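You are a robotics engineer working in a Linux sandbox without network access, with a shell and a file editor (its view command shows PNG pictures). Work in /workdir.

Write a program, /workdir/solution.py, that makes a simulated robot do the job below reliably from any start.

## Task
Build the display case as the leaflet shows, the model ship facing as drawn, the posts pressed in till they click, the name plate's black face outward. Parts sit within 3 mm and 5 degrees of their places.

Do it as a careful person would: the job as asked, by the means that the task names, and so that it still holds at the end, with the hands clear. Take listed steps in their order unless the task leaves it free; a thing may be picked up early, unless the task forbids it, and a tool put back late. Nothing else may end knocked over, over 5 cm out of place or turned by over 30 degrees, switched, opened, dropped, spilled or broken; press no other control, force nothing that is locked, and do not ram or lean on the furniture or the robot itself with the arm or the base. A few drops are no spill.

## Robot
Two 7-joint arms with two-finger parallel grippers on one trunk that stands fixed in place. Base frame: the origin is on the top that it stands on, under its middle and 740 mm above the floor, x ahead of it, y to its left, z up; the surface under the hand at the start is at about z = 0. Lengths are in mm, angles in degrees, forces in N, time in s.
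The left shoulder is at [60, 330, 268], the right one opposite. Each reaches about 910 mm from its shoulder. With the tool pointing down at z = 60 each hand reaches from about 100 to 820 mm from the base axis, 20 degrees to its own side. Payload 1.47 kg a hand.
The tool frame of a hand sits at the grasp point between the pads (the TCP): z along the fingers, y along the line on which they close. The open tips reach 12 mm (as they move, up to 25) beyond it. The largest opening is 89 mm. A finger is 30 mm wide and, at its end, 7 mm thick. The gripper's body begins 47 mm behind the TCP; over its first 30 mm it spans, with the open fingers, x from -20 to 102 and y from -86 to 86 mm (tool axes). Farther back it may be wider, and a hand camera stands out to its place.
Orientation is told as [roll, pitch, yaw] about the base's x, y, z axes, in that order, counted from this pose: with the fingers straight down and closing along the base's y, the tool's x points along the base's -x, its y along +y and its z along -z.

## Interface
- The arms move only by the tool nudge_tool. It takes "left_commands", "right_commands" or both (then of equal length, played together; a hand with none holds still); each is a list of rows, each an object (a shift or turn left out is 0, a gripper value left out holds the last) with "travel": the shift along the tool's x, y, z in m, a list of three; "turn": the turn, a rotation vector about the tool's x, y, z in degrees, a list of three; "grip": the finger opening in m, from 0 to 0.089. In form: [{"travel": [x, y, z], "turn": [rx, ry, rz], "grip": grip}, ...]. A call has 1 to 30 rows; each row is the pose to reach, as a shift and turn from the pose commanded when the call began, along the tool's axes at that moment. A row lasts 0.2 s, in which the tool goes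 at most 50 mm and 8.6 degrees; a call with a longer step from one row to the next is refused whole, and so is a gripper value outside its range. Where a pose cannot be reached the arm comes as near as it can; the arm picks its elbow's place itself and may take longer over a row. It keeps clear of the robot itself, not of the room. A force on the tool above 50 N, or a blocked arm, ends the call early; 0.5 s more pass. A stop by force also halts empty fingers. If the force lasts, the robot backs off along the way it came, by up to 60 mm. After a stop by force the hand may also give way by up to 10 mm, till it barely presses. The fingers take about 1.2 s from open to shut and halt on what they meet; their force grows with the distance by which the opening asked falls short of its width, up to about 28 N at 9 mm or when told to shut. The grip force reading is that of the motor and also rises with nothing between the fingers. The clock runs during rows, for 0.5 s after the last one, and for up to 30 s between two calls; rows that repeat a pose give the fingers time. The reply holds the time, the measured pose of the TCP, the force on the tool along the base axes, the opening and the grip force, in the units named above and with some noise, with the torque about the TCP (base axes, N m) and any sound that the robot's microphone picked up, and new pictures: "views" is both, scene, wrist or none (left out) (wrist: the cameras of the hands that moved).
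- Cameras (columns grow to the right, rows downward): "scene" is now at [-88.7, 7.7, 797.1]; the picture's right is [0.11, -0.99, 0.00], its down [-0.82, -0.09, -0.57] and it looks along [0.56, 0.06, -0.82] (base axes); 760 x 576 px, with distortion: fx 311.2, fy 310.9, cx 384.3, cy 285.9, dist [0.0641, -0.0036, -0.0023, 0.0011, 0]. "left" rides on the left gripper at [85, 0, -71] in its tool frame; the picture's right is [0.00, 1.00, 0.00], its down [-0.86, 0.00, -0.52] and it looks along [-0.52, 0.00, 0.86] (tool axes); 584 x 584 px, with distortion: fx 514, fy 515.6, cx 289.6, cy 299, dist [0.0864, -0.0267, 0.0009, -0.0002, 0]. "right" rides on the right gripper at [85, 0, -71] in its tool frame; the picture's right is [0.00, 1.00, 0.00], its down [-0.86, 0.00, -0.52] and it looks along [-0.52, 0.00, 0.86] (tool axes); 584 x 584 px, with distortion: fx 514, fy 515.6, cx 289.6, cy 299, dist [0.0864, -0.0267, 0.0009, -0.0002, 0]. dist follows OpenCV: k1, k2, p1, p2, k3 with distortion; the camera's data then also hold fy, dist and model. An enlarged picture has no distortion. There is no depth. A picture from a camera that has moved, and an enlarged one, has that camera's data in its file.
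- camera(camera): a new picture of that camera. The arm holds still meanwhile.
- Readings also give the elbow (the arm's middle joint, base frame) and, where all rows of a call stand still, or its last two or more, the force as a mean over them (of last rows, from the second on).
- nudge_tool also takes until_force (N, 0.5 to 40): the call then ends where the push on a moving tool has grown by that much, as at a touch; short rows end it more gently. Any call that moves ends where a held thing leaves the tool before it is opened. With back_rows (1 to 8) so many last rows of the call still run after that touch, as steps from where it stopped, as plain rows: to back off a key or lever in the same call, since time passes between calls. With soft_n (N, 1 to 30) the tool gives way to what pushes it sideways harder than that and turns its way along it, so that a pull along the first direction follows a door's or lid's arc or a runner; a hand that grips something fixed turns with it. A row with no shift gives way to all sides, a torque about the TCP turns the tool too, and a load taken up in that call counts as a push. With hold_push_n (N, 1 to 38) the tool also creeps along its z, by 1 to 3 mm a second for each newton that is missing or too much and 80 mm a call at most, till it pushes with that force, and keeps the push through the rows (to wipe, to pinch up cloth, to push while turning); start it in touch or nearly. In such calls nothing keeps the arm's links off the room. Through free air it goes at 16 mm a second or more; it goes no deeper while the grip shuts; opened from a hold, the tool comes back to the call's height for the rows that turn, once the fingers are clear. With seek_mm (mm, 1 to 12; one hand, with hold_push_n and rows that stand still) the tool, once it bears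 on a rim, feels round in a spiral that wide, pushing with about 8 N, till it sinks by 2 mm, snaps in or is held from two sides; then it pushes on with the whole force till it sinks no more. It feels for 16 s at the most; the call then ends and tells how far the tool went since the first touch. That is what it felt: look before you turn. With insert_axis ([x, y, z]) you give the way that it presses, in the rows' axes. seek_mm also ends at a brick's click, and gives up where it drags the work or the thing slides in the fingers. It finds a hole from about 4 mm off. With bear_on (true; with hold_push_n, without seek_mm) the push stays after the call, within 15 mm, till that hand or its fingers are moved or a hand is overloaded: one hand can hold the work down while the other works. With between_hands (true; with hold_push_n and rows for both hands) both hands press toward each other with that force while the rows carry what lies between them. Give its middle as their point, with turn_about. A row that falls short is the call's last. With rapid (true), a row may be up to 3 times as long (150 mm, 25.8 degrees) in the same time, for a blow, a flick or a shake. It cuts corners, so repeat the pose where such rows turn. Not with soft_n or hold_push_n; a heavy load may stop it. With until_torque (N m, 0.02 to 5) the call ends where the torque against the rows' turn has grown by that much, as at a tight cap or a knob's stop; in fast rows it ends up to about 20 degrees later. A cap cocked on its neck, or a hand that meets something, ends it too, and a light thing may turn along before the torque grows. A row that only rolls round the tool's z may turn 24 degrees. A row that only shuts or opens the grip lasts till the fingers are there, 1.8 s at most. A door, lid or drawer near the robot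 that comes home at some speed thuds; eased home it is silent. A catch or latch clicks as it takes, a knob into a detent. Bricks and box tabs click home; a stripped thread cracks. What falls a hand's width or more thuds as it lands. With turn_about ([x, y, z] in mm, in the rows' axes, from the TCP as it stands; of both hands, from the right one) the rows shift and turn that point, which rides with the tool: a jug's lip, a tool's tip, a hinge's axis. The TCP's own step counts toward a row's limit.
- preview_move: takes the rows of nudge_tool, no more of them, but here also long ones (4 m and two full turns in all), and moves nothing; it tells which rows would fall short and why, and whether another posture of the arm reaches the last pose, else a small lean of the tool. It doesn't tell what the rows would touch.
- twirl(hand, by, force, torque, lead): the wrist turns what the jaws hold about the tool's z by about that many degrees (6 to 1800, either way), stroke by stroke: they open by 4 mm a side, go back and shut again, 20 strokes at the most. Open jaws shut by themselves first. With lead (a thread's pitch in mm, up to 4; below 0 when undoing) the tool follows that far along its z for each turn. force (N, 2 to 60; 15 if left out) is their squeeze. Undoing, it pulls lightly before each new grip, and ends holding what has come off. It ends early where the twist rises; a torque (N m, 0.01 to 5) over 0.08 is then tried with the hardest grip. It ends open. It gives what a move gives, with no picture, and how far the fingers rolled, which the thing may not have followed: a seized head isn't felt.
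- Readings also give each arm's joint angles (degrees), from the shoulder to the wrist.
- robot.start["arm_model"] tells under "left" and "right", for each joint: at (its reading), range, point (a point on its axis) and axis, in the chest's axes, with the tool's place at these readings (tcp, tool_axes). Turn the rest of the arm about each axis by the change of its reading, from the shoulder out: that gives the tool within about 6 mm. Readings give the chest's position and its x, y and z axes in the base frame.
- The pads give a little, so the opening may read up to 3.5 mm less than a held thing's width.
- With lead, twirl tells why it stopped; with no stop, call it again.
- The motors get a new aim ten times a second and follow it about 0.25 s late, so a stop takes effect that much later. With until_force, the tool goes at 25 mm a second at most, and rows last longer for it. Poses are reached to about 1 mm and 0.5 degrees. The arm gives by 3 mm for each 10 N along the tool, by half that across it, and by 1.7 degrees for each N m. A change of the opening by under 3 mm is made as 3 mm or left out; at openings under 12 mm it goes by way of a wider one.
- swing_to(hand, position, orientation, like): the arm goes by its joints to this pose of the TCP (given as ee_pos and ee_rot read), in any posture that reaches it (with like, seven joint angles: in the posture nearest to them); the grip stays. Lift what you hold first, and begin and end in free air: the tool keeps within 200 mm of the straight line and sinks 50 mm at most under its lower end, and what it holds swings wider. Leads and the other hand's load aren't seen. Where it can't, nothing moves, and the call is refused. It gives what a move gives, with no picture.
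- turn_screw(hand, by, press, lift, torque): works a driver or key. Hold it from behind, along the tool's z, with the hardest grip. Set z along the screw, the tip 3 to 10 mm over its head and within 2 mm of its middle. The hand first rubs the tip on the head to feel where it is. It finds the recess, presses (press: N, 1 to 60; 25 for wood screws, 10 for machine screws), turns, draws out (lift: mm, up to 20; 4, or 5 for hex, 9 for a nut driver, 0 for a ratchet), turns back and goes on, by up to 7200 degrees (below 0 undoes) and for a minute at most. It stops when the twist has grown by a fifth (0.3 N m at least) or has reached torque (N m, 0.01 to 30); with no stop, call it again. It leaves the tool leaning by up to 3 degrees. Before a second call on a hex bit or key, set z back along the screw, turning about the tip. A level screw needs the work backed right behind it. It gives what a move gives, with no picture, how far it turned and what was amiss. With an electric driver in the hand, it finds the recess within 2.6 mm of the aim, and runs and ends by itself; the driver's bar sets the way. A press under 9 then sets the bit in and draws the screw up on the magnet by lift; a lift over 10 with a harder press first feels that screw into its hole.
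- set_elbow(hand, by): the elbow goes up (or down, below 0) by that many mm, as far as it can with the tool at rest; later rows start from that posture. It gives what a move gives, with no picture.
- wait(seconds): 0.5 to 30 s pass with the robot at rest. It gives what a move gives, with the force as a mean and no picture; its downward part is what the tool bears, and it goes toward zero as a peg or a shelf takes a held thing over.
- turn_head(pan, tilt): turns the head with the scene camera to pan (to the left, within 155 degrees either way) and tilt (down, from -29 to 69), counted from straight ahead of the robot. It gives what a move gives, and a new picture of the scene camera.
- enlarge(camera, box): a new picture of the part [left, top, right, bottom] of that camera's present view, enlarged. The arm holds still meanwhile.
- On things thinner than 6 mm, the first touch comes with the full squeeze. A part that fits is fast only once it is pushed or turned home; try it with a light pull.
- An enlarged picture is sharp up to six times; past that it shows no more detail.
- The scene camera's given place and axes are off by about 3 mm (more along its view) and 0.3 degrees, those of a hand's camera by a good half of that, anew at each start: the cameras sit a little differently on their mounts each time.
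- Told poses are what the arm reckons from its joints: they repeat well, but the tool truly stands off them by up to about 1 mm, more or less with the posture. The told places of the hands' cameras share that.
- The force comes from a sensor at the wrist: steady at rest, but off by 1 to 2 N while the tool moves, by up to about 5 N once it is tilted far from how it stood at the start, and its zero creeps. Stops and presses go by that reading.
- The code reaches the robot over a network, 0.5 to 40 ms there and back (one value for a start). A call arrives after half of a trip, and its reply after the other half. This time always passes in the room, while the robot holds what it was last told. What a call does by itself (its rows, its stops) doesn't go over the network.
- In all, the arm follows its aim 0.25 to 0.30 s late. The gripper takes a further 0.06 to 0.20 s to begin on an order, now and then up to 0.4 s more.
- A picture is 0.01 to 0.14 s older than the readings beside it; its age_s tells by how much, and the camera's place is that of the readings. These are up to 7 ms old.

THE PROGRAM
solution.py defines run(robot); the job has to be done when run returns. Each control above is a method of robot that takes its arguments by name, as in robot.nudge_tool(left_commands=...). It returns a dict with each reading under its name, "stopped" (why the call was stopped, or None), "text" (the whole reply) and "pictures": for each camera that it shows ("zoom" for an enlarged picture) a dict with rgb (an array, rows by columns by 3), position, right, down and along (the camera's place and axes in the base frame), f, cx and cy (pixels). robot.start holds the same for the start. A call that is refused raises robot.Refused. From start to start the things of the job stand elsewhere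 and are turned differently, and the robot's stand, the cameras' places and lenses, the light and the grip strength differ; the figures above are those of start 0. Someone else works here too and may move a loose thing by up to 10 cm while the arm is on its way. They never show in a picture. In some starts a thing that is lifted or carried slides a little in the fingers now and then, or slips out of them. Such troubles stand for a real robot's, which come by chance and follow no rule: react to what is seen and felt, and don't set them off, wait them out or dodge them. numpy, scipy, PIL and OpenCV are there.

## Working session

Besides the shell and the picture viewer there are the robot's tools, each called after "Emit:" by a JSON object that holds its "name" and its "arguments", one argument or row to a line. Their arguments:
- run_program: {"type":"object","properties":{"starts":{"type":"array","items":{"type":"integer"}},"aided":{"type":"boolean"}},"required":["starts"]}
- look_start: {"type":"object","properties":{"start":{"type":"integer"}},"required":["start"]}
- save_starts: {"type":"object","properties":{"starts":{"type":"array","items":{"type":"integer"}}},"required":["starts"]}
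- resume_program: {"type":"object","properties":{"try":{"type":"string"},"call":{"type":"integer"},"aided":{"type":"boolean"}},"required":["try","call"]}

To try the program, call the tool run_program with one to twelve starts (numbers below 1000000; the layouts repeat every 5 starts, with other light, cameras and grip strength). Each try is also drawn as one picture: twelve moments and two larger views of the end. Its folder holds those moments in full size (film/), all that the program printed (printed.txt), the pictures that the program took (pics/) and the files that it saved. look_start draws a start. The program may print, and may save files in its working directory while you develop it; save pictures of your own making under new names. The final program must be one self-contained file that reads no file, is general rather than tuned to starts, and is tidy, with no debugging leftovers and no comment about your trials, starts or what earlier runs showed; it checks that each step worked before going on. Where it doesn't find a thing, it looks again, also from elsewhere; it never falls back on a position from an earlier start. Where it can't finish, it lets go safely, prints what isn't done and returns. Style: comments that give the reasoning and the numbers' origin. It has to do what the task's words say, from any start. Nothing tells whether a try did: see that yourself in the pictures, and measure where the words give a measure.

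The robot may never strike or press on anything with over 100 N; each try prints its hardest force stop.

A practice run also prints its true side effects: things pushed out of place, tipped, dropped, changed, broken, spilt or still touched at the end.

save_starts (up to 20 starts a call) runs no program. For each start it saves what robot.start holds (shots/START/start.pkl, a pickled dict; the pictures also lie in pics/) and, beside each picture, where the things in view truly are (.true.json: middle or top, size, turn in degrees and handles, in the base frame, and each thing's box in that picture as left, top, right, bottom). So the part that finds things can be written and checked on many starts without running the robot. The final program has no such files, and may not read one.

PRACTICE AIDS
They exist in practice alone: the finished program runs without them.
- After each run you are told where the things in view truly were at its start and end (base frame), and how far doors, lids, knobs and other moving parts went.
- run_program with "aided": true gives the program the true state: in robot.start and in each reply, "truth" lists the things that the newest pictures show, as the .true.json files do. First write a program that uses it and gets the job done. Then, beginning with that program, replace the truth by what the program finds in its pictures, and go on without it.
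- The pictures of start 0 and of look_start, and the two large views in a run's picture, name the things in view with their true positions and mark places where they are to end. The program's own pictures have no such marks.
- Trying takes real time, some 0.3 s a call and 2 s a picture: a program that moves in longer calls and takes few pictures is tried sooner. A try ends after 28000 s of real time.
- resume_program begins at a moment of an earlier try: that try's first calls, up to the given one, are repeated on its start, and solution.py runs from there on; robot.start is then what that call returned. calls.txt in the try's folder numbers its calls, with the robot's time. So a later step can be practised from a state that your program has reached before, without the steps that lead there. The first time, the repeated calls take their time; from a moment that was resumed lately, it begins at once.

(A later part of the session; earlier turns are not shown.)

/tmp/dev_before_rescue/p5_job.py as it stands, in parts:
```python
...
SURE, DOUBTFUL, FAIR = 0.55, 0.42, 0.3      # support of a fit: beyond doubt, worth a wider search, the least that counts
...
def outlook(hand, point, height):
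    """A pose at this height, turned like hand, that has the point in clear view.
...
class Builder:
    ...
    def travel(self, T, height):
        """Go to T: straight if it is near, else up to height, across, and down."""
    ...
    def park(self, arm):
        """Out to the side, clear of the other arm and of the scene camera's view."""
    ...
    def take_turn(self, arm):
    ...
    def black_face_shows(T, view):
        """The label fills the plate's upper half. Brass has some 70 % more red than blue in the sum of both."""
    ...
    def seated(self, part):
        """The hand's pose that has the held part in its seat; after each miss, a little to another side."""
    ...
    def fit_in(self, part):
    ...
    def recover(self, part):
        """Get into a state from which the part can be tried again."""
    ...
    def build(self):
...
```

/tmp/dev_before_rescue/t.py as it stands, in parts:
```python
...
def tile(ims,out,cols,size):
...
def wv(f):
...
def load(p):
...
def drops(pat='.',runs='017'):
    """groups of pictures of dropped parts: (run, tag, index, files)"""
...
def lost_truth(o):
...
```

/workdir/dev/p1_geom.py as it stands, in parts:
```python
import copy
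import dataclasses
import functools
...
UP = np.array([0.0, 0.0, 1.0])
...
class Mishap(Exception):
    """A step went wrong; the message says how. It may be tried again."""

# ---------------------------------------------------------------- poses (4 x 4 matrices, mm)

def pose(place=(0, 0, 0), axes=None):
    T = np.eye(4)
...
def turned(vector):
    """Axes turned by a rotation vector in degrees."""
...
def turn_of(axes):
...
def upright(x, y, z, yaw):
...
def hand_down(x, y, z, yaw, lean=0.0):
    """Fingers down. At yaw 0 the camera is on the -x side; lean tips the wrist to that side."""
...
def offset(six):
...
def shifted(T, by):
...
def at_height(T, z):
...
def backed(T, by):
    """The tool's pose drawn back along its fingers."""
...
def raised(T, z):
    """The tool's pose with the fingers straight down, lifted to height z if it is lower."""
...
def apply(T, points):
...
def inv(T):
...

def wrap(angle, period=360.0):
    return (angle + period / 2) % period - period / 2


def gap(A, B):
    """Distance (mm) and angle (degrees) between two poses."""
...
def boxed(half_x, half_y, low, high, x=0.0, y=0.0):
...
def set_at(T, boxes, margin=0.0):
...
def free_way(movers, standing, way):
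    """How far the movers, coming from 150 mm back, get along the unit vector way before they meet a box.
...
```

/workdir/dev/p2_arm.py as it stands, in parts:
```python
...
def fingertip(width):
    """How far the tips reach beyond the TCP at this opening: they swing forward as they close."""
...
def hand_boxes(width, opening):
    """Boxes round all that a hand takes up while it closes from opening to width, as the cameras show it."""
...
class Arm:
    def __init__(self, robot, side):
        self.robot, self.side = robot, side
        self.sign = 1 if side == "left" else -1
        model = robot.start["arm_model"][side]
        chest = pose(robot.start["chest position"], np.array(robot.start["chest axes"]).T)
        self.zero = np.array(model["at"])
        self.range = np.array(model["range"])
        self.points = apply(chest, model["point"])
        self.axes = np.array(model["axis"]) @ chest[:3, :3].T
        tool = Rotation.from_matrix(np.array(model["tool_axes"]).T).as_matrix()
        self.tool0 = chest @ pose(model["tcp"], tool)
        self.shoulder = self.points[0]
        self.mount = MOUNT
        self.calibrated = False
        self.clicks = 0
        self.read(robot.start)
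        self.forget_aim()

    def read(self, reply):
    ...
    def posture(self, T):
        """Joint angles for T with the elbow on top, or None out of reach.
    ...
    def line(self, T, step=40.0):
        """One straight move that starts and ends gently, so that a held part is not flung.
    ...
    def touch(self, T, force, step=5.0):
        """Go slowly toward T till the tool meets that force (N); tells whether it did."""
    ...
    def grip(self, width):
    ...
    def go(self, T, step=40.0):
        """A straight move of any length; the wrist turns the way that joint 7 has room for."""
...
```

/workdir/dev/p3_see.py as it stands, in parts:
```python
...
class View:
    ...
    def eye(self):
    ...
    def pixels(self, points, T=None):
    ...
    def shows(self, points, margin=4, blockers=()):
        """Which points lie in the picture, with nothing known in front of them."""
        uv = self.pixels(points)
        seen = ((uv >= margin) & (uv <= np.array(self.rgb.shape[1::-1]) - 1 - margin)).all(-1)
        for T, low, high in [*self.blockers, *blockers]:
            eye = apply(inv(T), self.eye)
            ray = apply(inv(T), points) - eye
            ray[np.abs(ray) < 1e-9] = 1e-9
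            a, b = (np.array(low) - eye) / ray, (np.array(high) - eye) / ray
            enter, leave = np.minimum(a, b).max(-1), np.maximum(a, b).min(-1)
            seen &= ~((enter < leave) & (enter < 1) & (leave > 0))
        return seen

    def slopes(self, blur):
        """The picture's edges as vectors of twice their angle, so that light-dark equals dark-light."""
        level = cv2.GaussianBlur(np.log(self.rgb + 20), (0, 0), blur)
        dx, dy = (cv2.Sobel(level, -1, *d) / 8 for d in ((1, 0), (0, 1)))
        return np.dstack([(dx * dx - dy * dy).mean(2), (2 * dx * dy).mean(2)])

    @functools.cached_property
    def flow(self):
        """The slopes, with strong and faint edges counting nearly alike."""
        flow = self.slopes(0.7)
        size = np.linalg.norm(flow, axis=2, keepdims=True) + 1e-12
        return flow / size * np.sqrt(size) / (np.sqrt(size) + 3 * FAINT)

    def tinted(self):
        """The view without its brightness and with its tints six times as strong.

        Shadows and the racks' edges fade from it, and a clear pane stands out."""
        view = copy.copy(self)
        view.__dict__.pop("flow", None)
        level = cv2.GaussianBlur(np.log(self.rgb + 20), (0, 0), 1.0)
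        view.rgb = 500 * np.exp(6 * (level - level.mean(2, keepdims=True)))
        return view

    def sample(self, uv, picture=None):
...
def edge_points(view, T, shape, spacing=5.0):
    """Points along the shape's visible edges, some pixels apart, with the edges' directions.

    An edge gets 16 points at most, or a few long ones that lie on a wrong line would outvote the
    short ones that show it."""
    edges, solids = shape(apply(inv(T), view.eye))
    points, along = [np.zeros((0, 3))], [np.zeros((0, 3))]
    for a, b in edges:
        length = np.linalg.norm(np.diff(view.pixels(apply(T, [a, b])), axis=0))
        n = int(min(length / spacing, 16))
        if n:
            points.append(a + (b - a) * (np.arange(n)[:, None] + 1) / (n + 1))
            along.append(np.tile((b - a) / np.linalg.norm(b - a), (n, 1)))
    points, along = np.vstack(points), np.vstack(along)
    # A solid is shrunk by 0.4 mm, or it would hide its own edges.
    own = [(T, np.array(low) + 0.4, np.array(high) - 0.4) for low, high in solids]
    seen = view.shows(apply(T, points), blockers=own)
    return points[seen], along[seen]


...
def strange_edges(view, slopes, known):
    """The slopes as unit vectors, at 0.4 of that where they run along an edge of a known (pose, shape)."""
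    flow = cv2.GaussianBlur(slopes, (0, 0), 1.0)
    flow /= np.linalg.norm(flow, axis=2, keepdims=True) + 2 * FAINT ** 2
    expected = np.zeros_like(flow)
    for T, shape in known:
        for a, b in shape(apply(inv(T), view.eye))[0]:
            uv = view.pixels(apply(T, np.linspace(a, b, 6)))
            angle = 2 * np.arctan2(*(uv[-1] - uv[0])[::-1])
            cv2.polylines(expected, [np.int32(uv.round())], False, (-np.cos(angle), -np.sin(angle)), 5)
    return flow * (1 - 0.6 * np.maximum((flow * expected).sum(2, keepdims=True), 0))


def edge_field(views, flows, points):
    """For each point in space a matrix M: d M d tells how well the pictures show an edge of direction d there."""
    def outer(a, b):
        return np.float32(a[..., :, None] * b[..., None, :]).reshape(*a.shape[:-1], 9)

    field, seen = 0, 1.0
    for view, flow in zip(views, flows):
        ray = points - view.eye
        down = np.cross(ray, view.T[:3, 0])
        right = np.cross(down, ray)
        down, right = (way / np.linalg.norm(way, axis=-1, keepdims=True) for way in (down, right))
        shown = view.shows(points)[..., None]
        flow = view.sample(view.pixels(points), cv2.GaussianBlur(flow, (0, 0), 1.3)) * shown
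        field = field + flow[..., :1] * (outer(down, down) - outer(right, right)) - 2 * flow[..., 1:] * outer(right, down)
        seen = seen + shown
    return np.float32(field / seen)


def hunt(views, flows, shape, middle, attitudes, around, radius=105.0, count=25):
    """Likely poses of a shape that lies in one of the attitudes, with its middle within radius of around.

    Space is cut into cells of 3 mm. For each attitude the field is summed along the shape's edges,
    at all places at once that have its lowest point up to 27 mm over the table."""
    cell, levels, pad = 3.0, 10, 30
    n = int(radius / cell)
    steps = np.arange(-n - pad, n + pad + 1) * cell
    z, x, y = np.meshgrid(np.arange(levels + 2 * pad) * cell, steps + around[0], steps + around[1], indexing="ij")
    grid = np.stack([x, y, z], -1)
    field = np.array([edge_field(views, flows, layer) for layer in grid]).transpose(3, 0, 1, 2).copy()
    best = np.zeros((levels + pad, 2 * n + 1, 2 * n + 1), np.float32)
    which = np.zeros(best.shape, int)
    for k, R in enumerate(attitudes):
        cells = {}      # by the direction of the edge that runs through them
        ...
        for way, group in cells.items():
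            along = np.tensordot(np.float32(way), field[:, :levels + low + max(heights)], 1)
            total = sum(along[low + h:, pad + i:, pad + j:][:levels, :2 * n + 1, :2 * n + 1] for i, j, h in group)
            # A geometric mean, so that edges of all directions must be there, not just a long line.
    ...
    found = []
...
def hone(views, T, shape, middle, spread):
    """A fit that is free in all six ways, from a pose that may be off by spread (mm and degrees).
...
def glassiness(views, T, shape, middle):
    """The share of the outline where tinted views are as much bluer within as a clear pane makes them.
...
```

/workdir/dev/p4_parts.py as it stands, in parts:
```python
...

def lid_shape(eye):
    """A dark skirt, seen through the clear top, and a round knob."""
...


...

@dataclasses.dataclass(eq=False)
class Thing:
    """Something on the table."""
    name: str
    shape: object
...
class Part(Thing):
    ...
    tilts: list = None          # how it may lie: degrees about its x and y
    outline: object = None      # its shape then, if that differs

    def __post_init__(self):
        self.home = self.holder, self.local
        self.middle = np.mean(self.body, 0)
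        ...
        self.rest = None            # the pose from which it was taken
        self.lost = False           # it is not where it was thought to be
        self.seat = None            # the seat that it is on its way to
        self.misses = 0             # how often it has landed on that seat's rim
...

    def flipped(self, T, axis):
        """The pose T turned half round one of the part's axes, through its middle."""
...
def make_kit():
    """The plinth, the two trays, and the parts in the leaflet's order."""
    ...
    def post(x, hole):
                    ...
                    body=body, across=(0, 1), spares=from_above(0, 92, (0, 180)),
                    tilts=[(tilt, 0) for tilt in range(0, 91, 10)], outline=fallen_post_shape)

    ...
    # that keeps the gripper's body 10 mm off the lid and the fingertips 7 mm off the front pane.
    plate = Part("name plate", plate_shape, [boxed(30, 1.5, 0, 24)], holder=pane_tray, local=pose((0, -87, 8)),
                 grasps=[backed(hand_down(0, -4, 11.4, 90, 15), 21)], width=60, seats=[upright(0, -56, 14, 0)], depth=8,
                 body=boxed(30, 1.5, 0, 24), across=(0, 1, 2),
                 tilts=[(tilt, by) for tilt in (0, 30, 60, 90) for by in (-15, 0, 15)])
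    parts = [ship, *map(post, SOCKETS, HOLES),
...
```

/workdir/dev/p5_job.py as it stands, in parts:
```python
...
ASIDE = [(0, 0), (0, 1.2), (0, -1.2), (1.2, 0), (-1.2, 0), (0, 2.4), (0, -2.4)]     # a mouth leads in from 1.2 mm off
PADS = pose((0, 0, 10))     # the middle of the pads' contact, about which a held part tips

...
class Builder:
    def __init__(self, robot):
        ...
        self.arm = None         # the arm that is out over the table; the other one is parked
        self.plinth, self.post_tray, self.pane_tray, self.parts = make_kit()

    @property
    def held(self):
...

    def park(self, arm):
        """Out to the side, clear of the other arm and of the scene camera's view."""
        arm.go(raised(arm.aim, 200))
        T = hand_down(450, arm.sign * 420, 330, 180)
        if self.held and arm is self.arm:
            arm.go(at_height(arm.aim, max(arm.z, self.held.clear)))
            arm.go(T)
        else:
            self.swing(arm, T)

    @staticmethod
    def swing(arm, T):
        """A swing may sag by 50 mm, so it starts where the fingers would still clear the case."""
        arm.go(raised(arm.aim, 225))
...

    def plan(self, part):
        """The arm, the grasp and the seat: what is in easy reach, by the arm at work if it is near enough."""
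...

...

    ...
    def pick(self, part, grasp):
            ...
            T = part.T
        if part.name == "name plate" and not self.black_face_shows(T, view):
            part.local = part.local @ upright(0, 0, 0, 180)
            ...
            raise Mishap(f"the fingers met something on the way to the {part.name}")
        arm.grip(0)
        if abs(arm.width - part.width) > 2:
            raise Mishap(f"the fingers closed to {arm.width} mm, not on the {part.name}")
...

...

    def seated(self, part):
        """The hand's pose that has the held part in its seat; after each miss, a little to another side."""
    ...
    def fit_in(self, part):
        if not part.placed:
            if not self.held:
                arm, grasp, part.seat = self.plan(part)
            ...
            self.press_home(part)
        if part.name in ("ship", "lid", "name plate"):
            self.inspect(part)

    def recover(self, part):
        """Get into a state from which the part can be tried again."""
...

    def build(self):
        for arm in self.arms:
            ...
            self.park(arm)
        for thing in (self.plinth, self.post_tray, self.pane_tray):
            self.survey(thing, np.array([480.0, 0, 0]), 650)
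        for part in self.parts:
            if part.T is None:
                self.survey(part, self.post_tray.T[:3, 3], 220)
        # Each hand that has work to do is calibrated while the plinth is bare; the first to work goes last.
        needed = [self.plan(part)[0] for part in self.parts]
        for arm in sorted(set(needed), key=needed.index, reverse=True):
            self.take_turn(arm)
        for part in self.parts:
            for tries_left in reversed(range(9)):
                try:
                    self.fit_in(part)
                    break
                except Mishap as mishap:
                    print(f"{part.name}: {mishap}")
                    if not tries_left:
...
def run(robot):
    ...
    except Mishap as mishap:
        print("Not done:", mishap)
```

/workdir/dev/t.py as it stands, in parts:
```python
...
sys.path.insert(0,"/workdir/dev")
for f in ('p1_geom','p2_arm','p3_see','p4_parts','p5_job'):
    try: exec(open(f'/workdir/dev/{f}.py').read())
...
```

```bash
cd /workdir; python3 - <<'E'
import pickle,scipy,numpy as np
s=pickle.load(open('shots/0/start.pkl','rb')); print(s['arm_model']['left']['range'], scipy.__version__)
E
python3 - <<'E'
import re
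def sub(f,a,b,n=1):
    s=open(f).read(); assert s.count(a)>=1,(f,a); open(f,'w').write(s.replace(a,b) if n==0 else s.replace(a,b,n))
f='/workdir/dev/p1_geom.py'
sub(f,'import copy\n','import contextlib\nimport copy\n')
sub(f,'''def wrap(angle''','''def lean_of(T):
    """The angle between the tool's fingers and straight down."""
    return np.degrees(np.arccos(np.clip(-T[2, 2], -1, 1)))


def wrap(angle''')
f='/workdir/dev/p2_arm.py'
sub(f,'''        self.clicks = 0
''','''        self.clicks = 0
        self.pinch = 0.0        # the opening when the fingers last closed on a part
''')
f='/workdir/dev/p3_see.py'
sub(f,'''    def tinted(self):''','''    @functools.cached_property
    def tinted(self):''')
f='/workdir/dev/p4_parts.py'
sub(f,'''    outline: object = None      # its shape then, if that differs
''','''    outline: object = None      # its shape then, if that differs
    flips: tuple = ()           # the axes about which half a turn leaves it looking much the same
    blur: tuple = (5, 5, 5)     # degrees about its axes by which a rough find may be off
''')
sub(f,'''        self.lost = False           # it is not where it was thought to be
''','''        self.lost = False           # it is not where it was thought to be, or not held as its seat needs
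        self.tried = []             # the hand's poses in which it was not caught since
''')
sub(f,'''outline=fallen_post_shape)''','''outline=fallen_post_shape, flips=(0,), blur=(5, 5, 20))''')
sub(f,'''for by in (-15, 0, 15)])''','''for by in (-15, 0, 15)], flips=(0, 1, 2), blur=(10, 10, 10))''')
sub(f,'''def lid_shape(eye):''','''def label_shows(view, T):
    """1 if the plate's label is seen black, -1 if brass is seen in its place, 0 if that is out of sight.

    The label fills the plate's upper half. Brass has some 70 % more red than blue in the sum of both."""
    colour = view.colour(apply(T, [(x, -1.5, z) for x in range(-26, 27, 2) for z in (13, 15, 17, 19, 21)]))
    if colour is None or apply(inv(T), view.eye)[1] > -30:
        return 0
    red, _, blue = colour
    return 1 if (red - blue) / (red + blue + 10) < 0.4 else -1


def lid_shape(eye):''')
f='/workdir/dev/p5_job.py'
s=open(f).read()
a=s.index('    @staticmethod\n    def black_face_shows'); b=s.index('    def seated(')
s=s[:a]+s[b:]
s=s.replace('not self.black_face_shows(T, view)','label_shows(view, T) < 0')
a=s.index('        arm.grip(0)\n        if abs(arm.width - part.width) > 2:'); b=s.index('    def seated(')
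s=s[:a]+'''        self.close_on(part, arm, G, grasp, part.width)
        arm.line(shifted(arm.aim, 20 * UP), step=8)

    def close_on(self, part, arm, G, grasp, width):
        """Shut the hand, which has been sent to G for this grasp."""
        arm.grip(0)
        if abs(arm.width - width) > 2:
            raise Mishap(f"the fingers closed to {arm.width} mm, not on the {part.name}")
        if not self.held:
            part.rest = part.T
        # The pads centre the part and square it to them; only its place along them is as found.
        off = inv(arm.T) @ G
        part.holder, part.local = arm, offset((off[0, 3], 0, off[2, 3], 0, turn_of(off)[1], 0)) @ inv(grasp)
        self.arm, arm.pinch = arm, arm.width

'''+s[b:]
a=s.index('    def park(self, arm):'); b=s.index('    def plan(self, part):')
s=s[:a]+'''    def park(self, arm):
        """Out to the side, clear of the other arm and of the scene camera's view."""
        self.swing(arm, hand_down(450, arm.sign * 420, 330, 180))

    def swing(self, arm, T):
        """A swing may sag by 50 mm, so it starts where the hand and its load would still clear the case."""
        if lean_of(arm.aim) < 20 and not (self.held and arm is self.arm):
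            arm.go(raised(arm.aim, 225))
        elif arm.z < HIGH - 5:
            arm.line(at_height(arm.aim, HIGH))
        arm.swing(T)

'''+s[b:]
s=s.replace('''PADS = pose((0, 0, 10))''','''HIGH = 300.0                # at this height a part clears the case by 55 mm, whichever way it is held
PADS = pose((0, 0, 10))''')
s=s.replace('''        self.plinth, self.post_tray, self.pane_tray, self.parts = make_kit()
''','''        self.plinth, self.post_tray, self.pane_tray, self.parts = make_kit()
        self.stands = [self.plinth, self.post_tray, self.pane_tray]
''')
s=s.replace('''        if not part.placed:
            if not self.held:''','''        if part.lost:
            Rescue(self, part).run()
        if not part.placed:
            if not self.held:''')
a=s.index('    def recover(self, part):'); b=s.index('    def build(self):')
s=s[:a]+'''    def recover(self, part, again):
        """Get into a state from which the part can be tried again; again tells that this is not its first mishap."""
        arm = self.arm
        if self.held and abs(arm.width - arm.pinch) < 2:
            if arm.z < part.clear:
                arm.line(shifted(arm.aim, UP * min(part.depth + 5, part.clear - arm.z)), step=10)
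            return
        if self.held:
            x, y, z = (inv(self.plinth.T @ part.seat) @ part.T)[:3, 3]
            if np.hypot(x, y) < 4 and z < part.depth - min(part.depth / 2, 15):     # it left the fingers within its seat
                part.holder, part.local, part.placed = self.plinth, part.seat, True
                part.down = part.name in INSPECTED
            else:
                part.holder, part.local, part.lost = None, part.T, True
        elif again:
            part.holder, part.local, part.lost = None, part.T, True
            part.placed = part.down = False
        self.withdraw(arm, max(arm.width, part.opening))

    def withdraw(self, arm, opening):
        """Open the hand and draw it back along its fingers; one that leans far goes on to its parking place."""
        arm.grip(opening)
        arm.line(backed(arm.aim, 60), step=15)
        if lean_of(arm.aim) > 20:
            self.park(arm)

    def give_up(self):
        """Set a held part down where it was taken from, and take the hands away."""
        part, arm = self.held, self.arm
        with contextlib.suppress(Mishap):
            if part:
                T = part.rest @ inv(part.local)
                T = T if lean_of(T) < 30 else raised(T, 0)
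                self.swing(arm, at_height(T, HIGH))
                arm.touch(at_height(T, 20), 5, step=10)
                part.holder, part.local = None, part.T
                self.withdraw(arm, min(arm.width + 20, 89))
        for arm in self.arms:
            with contextlib.suppress(Mishap):
                self.park(arm)

'''+s[b:]
s=s.replace('''        if part.name in ("ship", "lid", "name plate"):''','''        if part.name in INSPECTED:''')
s=s.replace('''HIGH = 300.0 ''','''INSPECTED = ("ship", "lid", "name plate")       # these are checked by sight; posts click, and panes are felt
HIGH = 300.0 ''')
s=s.replace('''        for thing in (self.plinth, self.post_tray, self.pane_tray):
            self.survey''','''        for thing in self.stands:
            self.survey''')
a=s.index('        for part in self.parts:\n            for tries_left');
s=s[:a]+'''        for part in self.parts:
            for tries in range(1, 11):
                try:
                    self.fit_in(part)
                    break
                except Mishap as mishap:
                    print(f"{part.name}: {mishap}")
                    if tries == 10 or isinstance(mishap, Hopeless):
                        raise
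                    self.recover(part, again=tries > 1)
        self.park(self.arm)


'''
open(f,'w').write(s)
sub('/workdir/dev/p1_geom.py','''

# ---------------------------------------------------------------- poses''','''

class Hopeless(Mishap):
    """A mishap that another try would not mend."""


# ---------------------------------------------------------------- poses''')
E
cat > dev/p6_rescue.py <<'E'
# ---------------------------------------------------------------- a part that has fallen

MEETING = np.array([500.0, 0, 380])     # where a part changes hands: in easy reach of both, and over the leaflet


@dataclasses.dataclass(eq=False)
class Hold:
    """A way of holding a part."""
    T: np.ndarray       # the tool's pose in the part's frame
    width: float
    final: bool         # the part can be seated like this

    @property
    def opening(self):
        return min(self.width + 14, 89)     # a fallen part is found to about 2 mm

    def boxes(self, T, margin=0.0):
        """What the hand takes up when the part is at T."""
        return set_at(T @ self.T, hand_boxes(self.width, self.opening), margin)


class Rescue:
    """Finds a fallen part, takes it up as it lies, and passes it on till a hand has it as its seat needs."""

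    def __init__(self, job, part):
        self.job, self.part = job, part
        self.others = [thing for thing in job.stands + job.parts if thing is not part]
        self.finals = [Hold(T, part.width, True) for T in (*part.grasps, *part.spares)]
        self.holds = [hold for axis in part.across for hold in self.holds_across(axis)]

    def run(self):
        job, part = self.job, self.part
        if not job.held:
            self.find()
            if not part.lost:
                return
            self.take_up()
        for _ in range(8):
            route = self.route(job.arm, self.hold)
            if route is None:
                raise Hopeless(f"the {part.name} cannot be turned into a grip for its seat")
            if not route:
                part.seat, part.lost = self.seat_for(job.arm, self.hold), False
                return job.swing(job.arm, outlook(job.seated(part), job.plinth.T[:3, 3], HIGH))
            self.pass_on(route[0])
        raise Mishap(f"the {part.name} does not get into a grip for its seat")

    def other(self, arm):
        return self.job.arms[arm is self.job.arms[0]]

    # -- finding it

    def look(self, arm):
        view = arm.look()
        view.blockers += [box for thing in self.others for box in set_at(thing.T, thing.solids, -1)]
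        return view

    def look_round(self, spot):
        """Pictures of a spot from three sides, as far apart as the arm can reach."""
        arm, views = self.job.arm, []
        hands = [outlook(hand_down(0, 0, 0, yaw), spot, 260) for yaw in range(0, 360, 40)]
        hands = sorted((T for T in hands if arm.ease(T) > 5), key=lambda T: arm.posture(T)[6])
        for T in max(itertools.combinations(hands, 3), default=hands,
                     key=lambda trio: np.prod([gap(*pair)[1] for pair in itertools.combinations(trio, 2)])):
            with contextlib.suppress(Mishap):
                self.job.travel(T, 260)
                views.append(self.look(arm))
        return views

    def refit(self, views, T, spread=2.5):
        """The best fit within about spread mm of T, either way round, and its support."""
        part, found = self.part, []
        for axis in (None, *part.flips):
            start = T if axis is None else part.flipped(T, axis)
            seen = views if part.solids else [view.tinted for view in views]
            fitted, support = hone(seen, start, part.outline, part.middle, np.r_[[spread] * 3, part.blur])
            if not part.solids:
                support = (support + glassiness(seen, fitted, part.outline, part.middle)) / 2
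            label = np.sign(sum(label_shows(view, fitted) for view in views)) if part.name == "name plate" else 0
            found.append((support + 0.2 * label + 0.02 * (axis is None), fitted, support))
        return max(found, key=lambda f: f[0])[1:]

    def search(self, views, spot):
        """Fits of the part round a spot, as (pose, support); those on a part that is known are left out."""
        part = self.part
        known = [(thing.T, getattr(thing, "outline", thing.shape)) for thing in self.others]
        flows = [strange_edges(view, view.tinted.slopes(1.0) + view.slopes(1.0) * (part.name not in TINTED), known)
                 for view in views]
        attitudes = [turned((0, 0, yaw)) @ turned((0, by, 0)) @ turned((tilt, 0, 0))
                     for yaw in range(0, 360, 6) for tilt, by in part.tilts]
        found = [self.refit(views, T) for T in hunt(views, flows, part.outline, part.middle, attitudes, spot)]
        taken = [apply(thing.T, thing.middle) for thing in self.others if isinstance(thing, Part)]
        return [(T, support) for T, support in found if np.linalg.norm(apply(T, part.middle) - taken, axis=1).min() > 10]

    def find(self):
        """Seek the part where it left the hand, back along its way, and then in a ring round that."""
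        job, part = self.job, self.part
        fell, taken = (apply(T, part.middle) * (1, 1, 0) for T in (part.T, part.T if part.rest is None else part.rest))
        spots = [*np.linspace(fell, taken, int(np.linalg.norm(fell - taken) / 120 + 1.6)),
                 *(fell + turned((0, 0, yaw)) @ (150, 0, 0) for yaw in range(0, 360, 60))]
        rack, slot = part.home
        best = part.T, 0.0
        job.arm.grip(89)
        for spot in spots:
            views = self.look_round(spot)
            if len(views) < 2:
                continue
            found = self.search(views, spot)
            if rack and np.linalg.norm((rack.T @ slot)[:3, 3] - spot) < 110:       # often it drops back into its rack
                T, support = self.refit(views, rack.T @ slot, spread=1.0)
                far, angle = gap(T, rack.T @ slot)
                if far < 4 and angle < 6 and support > max([SURE, *(f[1] for f in found)]) - 0.15:
                    part.holder, part.local, part.lost = rack, slot, False
                    return
            T, support = max(found, key=lambda f: f[1], default=best)
            if support > DOUBTFUL:      # pictures that have it in their middle confirm it or not
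                best = max(best, self.refit(views + self.look_round(apply(T, part.middle)), T), key=lambda f: f[1])
            if best[1] > 0.6:
                break
        if best[1] < 0.5:
            raise Hopeless(f"the {part.name} is not to be found")
        part.local = best[0]

    # -- ways to hold it

    def holds_across(self, axis):
        """Holds that close along one of the part's axes, coming in every 15 degrees and every 15 mm."""
        part, y = self.part, np.eye(3)[axis]
        size = np.ptp(part.body, axis=0)
        for angle in range(0, 360, 15):
            z = turned(y * angle) @ np.eye(3)[axis - 1]
            x = np.cross(y, z)
            count = int(np.abs(x) @ size / 30)
            for aside in np.arange(-count, count + 1) * 15:
                point = part.middle + aside * x
                enter, leave = np.sort((part.body - point) / (z + 1e-9), axis=0)
                tips = min((enter.max() + leave.min()) / 2 + 8, enter.max() + 30)
                T = pose(point + (tips - fingertip(size[axis])) * z, np.column_stack([x, y, z]))
                room = free_way(Hold(T, size[axis] + 1, False).boxes(np.eye(4)), [(np.eye(4), *part.body)], z)
                for roll in (0, 180):
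                    yield Hold(backed(T, max(3 - room, 0)) @ upright(0, 0, 0, roll), size[axis], False)

    def contact(self, hold):
        """The area (mm2) in which a pad, 20 by 25 mm, meets the part."""
        x, z = np.meshgrid(np.arange(-9.75, 10, 0.5), fingertip(hold.width) - np.arange(0.25, 25, 0.5))
        points = apply(hold.T, np.stack([x, 0 * x, z], -1))
        return ((points > self.part.body[0]) & (points < self.part.body[1])).all(-1).sum() / 4

    @property
    def hold(self):
        """How the part is held now."""
        T = inv(self.part.local)
        return Hold(T, self.job.arm.pinch, any(far < 15 and angle < 8 for far, angle in (gap(T, f.T) for f in self.finals)))

    def seat_for(self, arm, hold):
        """The seat that the arm reaches best with this hold, or None."""
        def ease(seat):
            plinth = self.job.plinth.T
            T = plinth @ seat @ hold.T
            return min(map(arm.ease, (T, outlook(T, plinth[:3, 3], 225), outlook(T, plinth[:3, 3], HIGH))))

        seat = max(self.part.seats, key=ease)
        return seat if ease(seat) > 5 else None

    def meeting(self, giver, held, taken):
        """The part's pose for a change of hands, each coming from its own side; None if they would touch."""
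        ours, theirs = held.boxes(np.eye(4), 2), taken.boxes(np.eye(4), 2)
        if free_way(ours, theirs, held.T[:3, 2]) < 0 or free_way(theirs, ours, taken.T[:3, 2]) < 0:
            return None
        axes = Rotation.align_vectors([(0, giver.sign, 0)], [(taken.T - held.T)[:3, 2]])[0].as_matrix()
        poses = [pose(MEETING, turned((0, roll, 0)) @ axes) @ pose(-self.part.middle) for roll in range(5, 360, 30)]

        def ease(T):
            if lean_of(T @ held.T) > 91:
                return -1
            return min(giver.ease(T @ held.T), *(self.other(giver).ease(backed(T @ taken.T, by)) for by in (0, 80)))

        T = max(poses, key=ease)
        return T if ease(T) > 8 else None

    def route(self, arm, hold, changes=range(4)):
        """The fewest holds by which the hands can take over in turn till one can seat the part, or None."""
        for count in changes:
            if count == 0 and hold.final and self.seat_for(arm, hold) is not None:
                return []
            for taken in [] if count == 0 else self.finals if count == 1 else self.vices:
                if self.meeting(arm, hold, taken) is not None:
                    rest = self.route(self.other(arm), taken, [count - 1])
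                    if rest is not None:
                        return [taken, *rest]
        return None

    @functools.cached_property
    def vices(self):
        """The holds that stand square to the part, the firmest first."""
        square = [hold for hold in self.holds if np.abs(hold.T[:3, 2]).max() > 0.99 and self.contact(hold) > 50]
        return sorted(square, key=self.contact, reverse=True)

    def plan(self):
        """The arm and the hold to take the part up by, and whether the other hand will be needed."""
        job, part = self.job, self.part
        standing = [(np.eye(4), *boxed(2000, 2000, -50, 0.3))]
        standing += [box for thing in self.others for box in set_at(thing.T, thing.solids or [thing.body], (2, 2, 0.3))]
        options = []
        for hold in self.finals + self.holds:
            G = part.T @ hold.T
            if lean_of(G) > 65:
                continue
            short = max(-free_way(hold.boxes(part.T), standing, G[:3, 2]), 0)
            hold = Hold(backed(hold.T, short), hold.width, hold.final)
            area = 400 - 40 * short if hold.final else self.contact(hold)
            if area < 35:
                continue
            # Over the trays and the plinth the room is known to be free; the leaflet stands beyond them.
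            ends = apply(G, [(100, 0, -80), (0, 0, -200)])[:, None, :2]
            out = np.linalg.norm(ends - [thing.T[:2, 3] for thing in job.stands], axis=2).min(1).sum()
            tried = sum(far < 12 and angle < 20 for far, angle in (gap(part.T @ hold.T, T) for T in part.tried))
            options += [(lean_of(G) + 3000 / area + out / 10 + 60 * tried + 20 * (arm is not job.arm), arm, hold)
                        for arm in job.arms]
        best = np.inf, None, None, None
        for cost, arm, hold in sorted(options, key=lambda option: option[0]):
            G = part.T @ hold.T
            if cost < best[0] and min(map(arm.ease, (G, at_height(G, HIGH), at_height(backed(G, 60), HIGH)))) > 5:
                route = self.route(arm, hold, [count for count in range(3) if cost + 40 * count < best[0]])
                if route is not None:
                    best = cost + 40 * len(route), arm, hold, bool(route)
        if best[1] is None:
            raise Hopeless(f"the {part.name} lies where the fingers cannot get hold of it")
        return best[1:]

    # -- handling it

    def take_up(self):
        job, part = self.job, self.part
        arm, hold, both = self.plan()
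        if both and not self.other(arm).calibrated:
            job.take_turn(self.other(arm))
        job.take_turn(arm)
        G = part.T @ hold.T
        part.tried.append(G)
        arm.grip(hold.opening)
        job.swing(arm, at_height(backed(G, 60), HIGH))
        if arm.touch(backed(G, 60), 6, step=10) or arm.touch(backed(G, 5), 6):
            raise Mishap(f"the hand met something on the way to the {part.name}")
        # A flat part offers 3 mm to take it by. Then the fingertips feel for what it lies on, and
        # rise from there by as much as they will swing forward in closing.
        swing = fingertip(hold.width) - fingertip(hold.opening)
        feel = not hold.final and self.contact(hold) < 150
        if arm.touch(backed(G, -swing - 2 if feel else 0), 4, step=1.5):
            arm.line(backed(arm.aim, swing + 0.4))
        job.close_on(part, arm, G, hold.T, hold.width)
        arm.line(shifted(arm.aim, 30 * UP), step=8)
        arm.line(at_height(arm.aim, HIGH), step=25)

    def pass_on(self, taken):
        """The other hand looks at the part and takes it over, unless it is not held as was thought."""
        job, part = self.job, self.part
        giver, taker, held = job.arm, self.other(job.arm), self.hold
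        T = self.meeting(giver, held, taken)
        job.swing(giver, T @ held.T)
        taker.grip(89)
        views = []
        # Turned for the grasp, the camera sees a pane edge-on; a quarter turn shows it a face.
        hands = [backed(T @ taken.T, 80) @ upright(0, 0, 0, roll) for roll in (-90, 0, 90)]
        try:
            for hand in sorted((H for H in hands if taker.ease(H) > 3), key=lambda H: taker.posture(H)[6]):
                job.swing(taker, hand)
                views.append(self.look(taker))
                views[-1].blockers += set_at(giver.T, hand_boxes(held.width, held.width))
            T, support = max((self.refit(views, part.T, spread) for spread in (1.5, 6)), key=lambda f: f[1])
            if support > DOUBTFUL:
                part.local = inv(giver.T) @ T
            if self.meeting(giver, self.hold, taken) is None or gap(held.T, self.hold.T)[1] > 20:
                return job.park(taker)
            G = part.T @ taken.T
            taker.grip(taken.opening)
            job.swing(taker, backed(G, 80))
            if taker.touch(G, 6) and gap(taker.T, G)[0] > 3:
                raise Mishap(f"the {taker.side} hand met something on the way to the {part.name}")
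            job.close_on(part, taker, G, taken.T, taken.width)
        except Mishap:
            job.withdraw(taker, taken.opening)
            raise
        job.withdraw(giver, held.opening)


def run(robot):
    job = Builder(robot)
    try:
        job.build()
    except (Mishap, robot.Refused) as mishap:
        print("Stopped:", mishap)
        job.give_up()
        print("Not done:", ", ".join(part.name for part in job.parts if not (part.placed and part.down)))
E
python3 - <<'E'
def sub(f,a,b,n=1):
    s=open(f).read(); assert s.count(a)>=1,(f,a); open(f,'w').write(s.replace(a,b) if n==0 else s.replace(a,b,n))
sub('/workdir/dev/p6_rescue.py','\n\n\n@dataclasses','\nTINTED = ("narrow pane", "wide pane", "name plate")     # these are told from the racks\' edges by their tint alone\n\n\n@dataclasses')
sub('/workdir/dev/mk','p5_job.py','p5_job.py p6_rescue.py',0)
sub('/workdir/dev/t.py',"'p5_job')","'p5_job','p6_rescue')")
E
dev/mk
cat > /tmp/r1.py <<'E'
exec(open('/workdir/dev/t.py').read())
class Rb: start=pickle.load(open('/workdir/shots/0/start.pkl','rb'))
def setup(o):
    global B
    B=Builder(Rb); pv_=[wv(f) for f in o[-1]]; load(pv_[0][0]); part=B.parts[o[2]]
    part.holder=None; part.local=pv_[0][0]['world'][part.name+str(o[2]+3)]
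    # parts dropped earlier in this experiment lie at unknown places
    B.parts=[p for p in B.parts if p is part or (p.name=='lid') or abs(p.T[2,3]-8)<2]
    B.arm=B.arms[0 if (o[2]<5 or o[2]==9 or o[0][-1] in '16') else 1]
    R=Rescue(B,part); views=[v for p,v in pv_]
    for v in views: v.blockers=v.blockers+[box for thing in R.others for box in set_at(thing.T, thing.solids, -1)]
    return R,part,views
if __name__=='__main__':
  for o in drops(sys.argv[1]):
    lt=lost_truth(o)
    if not lt or lt[0]['centre'][2]<0 or len(o[-1])<3: continue
    t,at=lt; t0=time.time(); R,part,views=setup(o); t1=time.time()
    F=sorted(R.search(views,at*(1,1,0)),key=lambda f:-f[1])
    zc={'ship':(0,0,30),'lid':(0,0,15)}.get(part.name,part.middle)
    err=lambda T: apply(T,zc)-t['centre']; tl=lambda T: np.degrees(np.arccos(np.clip(T[2,2],-1,1)))
    g=[f for f in F if np.linalg.norm(err(f[0]))<6]; b=[f for f in F if np.linalg.norm(err(f[0]))>=6]
    sh=lambda l: '%.2f %s t%.0f'%(l[0][1],np.round(err(l[0][0]),1),tl(l[0][0])) if l else '-'
    hm=''
    if part.home[0]:
        H=part.home[0].T@part.home[1]; T,s=R.refit(views,H,1.0); hm='home %.2f %.1f %.1f'%(s,*gap(T,H))
    pickle.dump(g[:1],open('/tmp/G_%s_%d.pk'%(o[0],o[2]),'wb'))
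    print(o[0][9:],o[2],o[1],'tilt',t['tilt'],'%.0f+%.0fs'%(t1-t0,time.time()-t1),'| good',sh(g),'| far',sh(b),'|',hm,flush=True)
E
(OMP_NUM_THREADS=1 python3 /tmp/r1.py 'post|lid' > /tmp/r1a.txt 2>&1 &) ; OMP_NUM_THREADS=1 timeout 560 python3 /tmp/r1.py 'pane|star|plate|ship' > /tmp/r1b.txt 2>&1; cat /tmp/r1a.txt /tmp/r1b.txt
```

```text
[[-175.0, 175.0], [-116.0, 118.0], [-175.0, 175.0], [-3.0, 181.0], [-175.0, 175.0], [-95.0, 178.0], [-175.0, 175.0]] 1.16.1
0 1 post tilt 0 0+66s | good 0.88 [ 0.2 -0.6  0.3] t0 | far 0.38 [ 95.1  -6.7 -50.3] t90 | home 0.88 0.6 0.8
0 4 post tilt 90 0+101s | good 0.70 [-0.8 -1.   0.9] t90 | far 0.44 [ 0.3 -0.1  7. ] t83 | home 0.20 105.7 175.1
1 2 post tilt 91 0+92s | good 0.64 [ 0.4 -0.3  0.1] t91 | far 0.43 [  3.1  -1.4 -10.2] t98 | home 0.19 104.0 174.1
1 3 post tilt 91 0+89s | good 0.76 [ 0.4 -1.1  0.4] t91 | far 0.62 [-34.4 -37.    0.1] t91 | home 0.27 10.2 22.4
2 1 post tilt 90 0+68s | good 0.74 [-0.  -0.3 -0.2] t90 | far 0.40 [ 8.6 -0.7 -0.2] t90 | home 0.08 5.7 22.7
2 3 post tilt 86 0+65s | good 0.63 [-1.  -0.6 -0.2] t86 | far 0.43 [-4.9  1.3 11.8] t109 | home 0.17 103.4 173.6
3 9 lid tilt 0 0+46s | good 0.68 [-0.5 -0.6  0.6] t0 | far 0.57 [-3.1  1.3 10. ] t1 | 
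0 0 ship tilt 49 0+42s | good 0.67 [-0.2 -1.2  1.1] t49 | far 0.28 [ -0.6  -5.2 -11.8] t9 | 
0 5 star backdrop tilt 90 0+56s | good 0.98 [ 0.6  0.4 -1.4] t90 | far 0.50 [  3.4 -18.5  -1.8] t90 | home 0.00 9.2 10.7
0 7 narrow pane tilt 0 0+87s | good - | far 0.33 [ 39.4 -59.6 -45.5] t91 | home 0.59 0.8 0.2
0 10 name plate tilt 0 0+82s | good 0.67 [0.8 0.2 0.8] t5 | far 0.61 [0.3 0.9 8.4] t174 | home 0.64 3.0 7.3
1 8 wide pane tilt 3 0+69s | good 0.64 [-0.1 -1.6  0.5] t3 | far 0.33 [ 12.3  58.5 -46.8] t91 | home 0.64 1.8 2.8
1 10 name plate tilt 0 0+61s | good 0.58 [ 0.  -1.2 -0.7] t3 | far 0.49 [-43.7 -74.8 -12.5] t90 | home 0.65 1.3 3.1
2 0 ship tilt 49 0+46s | good 0.67 [-0.8 -0.6  1.2] t49 | far 0.33 [-1.1 -0.4 -7.1] t10 | 
2 5 star backdrop tilt 3 0+50s | good 0.86 [-0.7  0.5 -0.3] t3 | far 0.59 [ 18.7 -51.1 -48. ] t87 | home 0.86 1.1 3.0
3 0 ship tilt 0 0+46s | good 0.85 [ 0.1 -1.2  0.2] t0 | far 0.30 [-9.9 -2.8 -1.9] t18 | 
```

```bash
cd /workdir; pkill -f r1.py; cat /tmp/r1a.txt | tail -n +8; cat > /tmp/r2.py <<'E'
src=open('/tmp/r1.py').read(); exec(src[:src.index("if __name__")])
o=drops('post')[1]; t,at=lost_truth(o); R,part,views=setup(o)
import cProfile,pstats
cProfile.run('R.search(views,at*(1,1,0))','/tmp/prof'); pstats.Stats('/tmp/prof').sort_stats('cumtime').print_stats(22)
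E
OMP_NUM_THREADS=1 python3 /tmp/r2.py | cut -c1-150 | tail -28; nproc; top -bn1 | head -12
```

```text
   Ordered by: cumulative time
   List reduced from 226 to 22 due to restriction <22>

   ncalls  tottime  percall  cumtime  percall filename:lineno(function)
        1    0.000    0.000   96.996   96.996 {built-in method builtins.exec}
        1    0.000    0.000   96.996   96.996 <string>:1(<module>)
        1    0.018    0.018   96.995   96.995 <string>:84(search)
        1    3.778    3.778   70.895   70.895 <string>:303(hunt)
     1560   10.975    0.007   38.271    0.025 <string>:32(shows)
       70    0.522    0.007   36.810    0.526 <string>:285(edge_field)
       25    0.002    0.000   25.358    1.014 <string>:71(refit)
       50    1.912    0.038   25.350    0.507 <string>:343(hone)
   118841   18.735    0.000   18.735    0.000 {method 'reduce' of 'numpy.ufunc' objects}
     1350    1.107    0.001   14.893    0.011 <string>:107(edge_points)
    49917    5.183    0.000   10.065    0.000 <string>:20(pixels)
    53970    0.142    0.000    9.293    0.000 {method 'max' of 'numpy.ndarray' objects}
    54045    0.108    0.000    8.955    0.000 {method 'min' of 'numpy.ndarray' objects}
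   209120    7.714    0.000    7.932    0.000 <string>:74(apply)
       50    0.114    0.002    6.829    0.137 <string>:157(fit)
     2574    5.065    0.002    5.366    0.002 {built-in method builtins.sum}
   163440    1.818    0.000    3.608    0.000 <string>:78(inv)
     1125    3.297    0.003    3.297    0.003 {GaussianBlur}


2
top - 17:09:20 up  6:10,  0 users,  load average: 1.18, 1.51, 1.24
Tasks: 80 total, 1 running, 79 sleep, 0 d-sleep, 0 stopped, 0 zombie
%Cpu(s):  0.0 us,  0.0 sy,  0.0 ni,100.0 id,  0.0 wa,  0.0 hi,  0.0 si,  0.0 st 
MiB Mem :   3984.7 total,   3551.3 free,    354.6 used,    310.4 buff/cache     
MiB Swap:      0.0 total,      0.0 free,      0.0 used.   3630.1 avail Mem 

  PID USER      PR  NI    VIRT    RES    SHR S  %CPU  %MEM     TIME+ COMMAND
    1 root      10 -10   68364  13716   9984 S   0.0   0.3   2:18.59 process_a+
    2 root      20   0       0      0      0 S   0.0   0.0   0:00.01 kthreadd
    3 root      20   0       0      0      0 S   0.0   0.0   0:00.00 pool_work+
    4 root       0 -20       0      0      0 I   0.0   0.0   0:00.00 kworker/R+
    5 root       0 -20       0      0      0 I   0.0   0.0   0:00.00 kworker/R+
```

```bash
cd /workdir; python3 - <<'E'
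def sub(f,a,b,n=1):
    s=open(f).read(); assert s.count(a)>=1,(f,a); open(f,'w').write(s.replace(a,b) if n==0 else s.replace(a,b,n))
f='/workdir/dev/p3_see.py'
sub(f,'''        for T, low, high in [*self.blockers, *blockers]:
            eye = apply(inv(T), self.eye)
            ray = apply(inv(T), points) - eye
            ray[np.abs(ray) < 1e-9] = 1e-9
            a, b = (np.array(low) - eye) / ray, (np.array(high) - eye) / ray
            enter, leave = np.minimum(a, b).max(-1), np.maximum(a, b).min(-1)
            seen &= ~((enter < leave) & (enter < 1) & (leave > 0))
        return seen
''','''        rays = np.reshape(points - self.eye, (-1, 3)).T
        for T, *corners in [*self.blockers, *blockers]:
            a, b = (np.array(corners) - (self.eye - T[:3, 3]) @ T[:3, :3])[..., None] / (T[:3, :3].T @ rays + 1e-9)
            enter, leave = np.minimum(a, b).max(0), np.maximum(a, b).min(0)
            seen &= ~((enter < leave) & (enter < 1) & (leave > 0)).reshape(seen.shape)
        return seen
''')
sub(f,'''for layer in grid]).transpose(3, 0, 1, 2).copy()''','''for layer in grid])''')
sub(f,'''            along = np.tensordot(np.float32(way), field[:, :levels + low + max(heights)], 1)
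''','''            along = np.tensordot(field[:levels + low + max(heights)], np.float32(way), 1)
''')
sub(f,'''        flow = view.sample(view.pixels(points), cv2.GaussianBlur(flow, (0, 0), 1.3)) * shown''','''        flow = view.sample(view.pixels(points), flow) * shown''')
sub(f,'''    return flow * (1 - 0.6 * np.maximum((flow * expected).sum(2, keepdims=True), 0))''','''    return cv2.GaussianBlur(flow * (1 - 0.6 * np.maximum((flow * expected).sum(2, keepdims=True), 0)), (0, 0), 1.3)''')
sub(f,'''    points, along = [np.zeros((0, 3))], [np.zeros((0, 3))]
    for a, b in edges:
        length = np.linalg.norm(np.diff(view.pixels(apply(T, [a, b])), axis=0))
        n = int(min(length / spacing, 16))
        if n:
            points.append(a + (b - a) * (np.arange(n)[:, None] + 1) / (n + 1))
            along.append(np.tile((b - a) / np.linalg.norm(b - a), (n, 1)))
    points, along = np.vstack(points), np.vstack(along)
''','''    edges = np.reshape(edges, (-1, 2, 3))
    lengths = np.linalg.norm(np.diff(view.pixels(apply(T, edges)), axis=1), axis=(1, 2))
    counts = np.minimum(lengths / spacing, 16).astype(int)
    a, b = np.repeat(edges, counts, axis=0).swapaxes(0, 1)
    points = a + (b - a) * np.array([(i + 1) / (n + 1) for n in counts for i in range(n)])[:, None]
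    along = (b - a) / np.linalg.norm(b - a, axis=1, keepdims=True)
''')
E
OMP_NUM_THREADS=1 python3 /tmp/r2.py | cut -c1-150 | tail -26 | head -16
```

```text
   ncalls  tottime  percall  cumtime  percall filename:lineno(function)
        1    0.000    0.000   48.728   48.728 {built-in method builtins.exec}
        1    0.000    0.000   48.728   48.728 <string>:1(<module>)
        1    0.015    0.015   48.728   48.728 <string>:84(search)
        1    2.996    2.996   31.021   31.021 <string>:299(hunt)
       25    0.002    0.000   17.019    0.681 <string>:71(refit)
       50    2.157    0.043   17.011    0.340 <string>:339(hone)
     1560    5.205    0.003    7.401    0.005 <string>:32(shows)
       70    0.379    0.005    6.668    0.095 <string>:281(edge_field)
    10561    3.122    0.000    5.750    0.001 <string>:20(pixels)
     1350    0.302    0.000    4.969    0.004 <string>:105(edge_points)
     2574    3.854    0.001    4.082    0.002 {built-in method builtins.sum}
       50    0.113    0.002    3.841    0.077 <string>:153(fit)
      918    2.867    0.003    2.867    0.003 {GaussianBlur}
```

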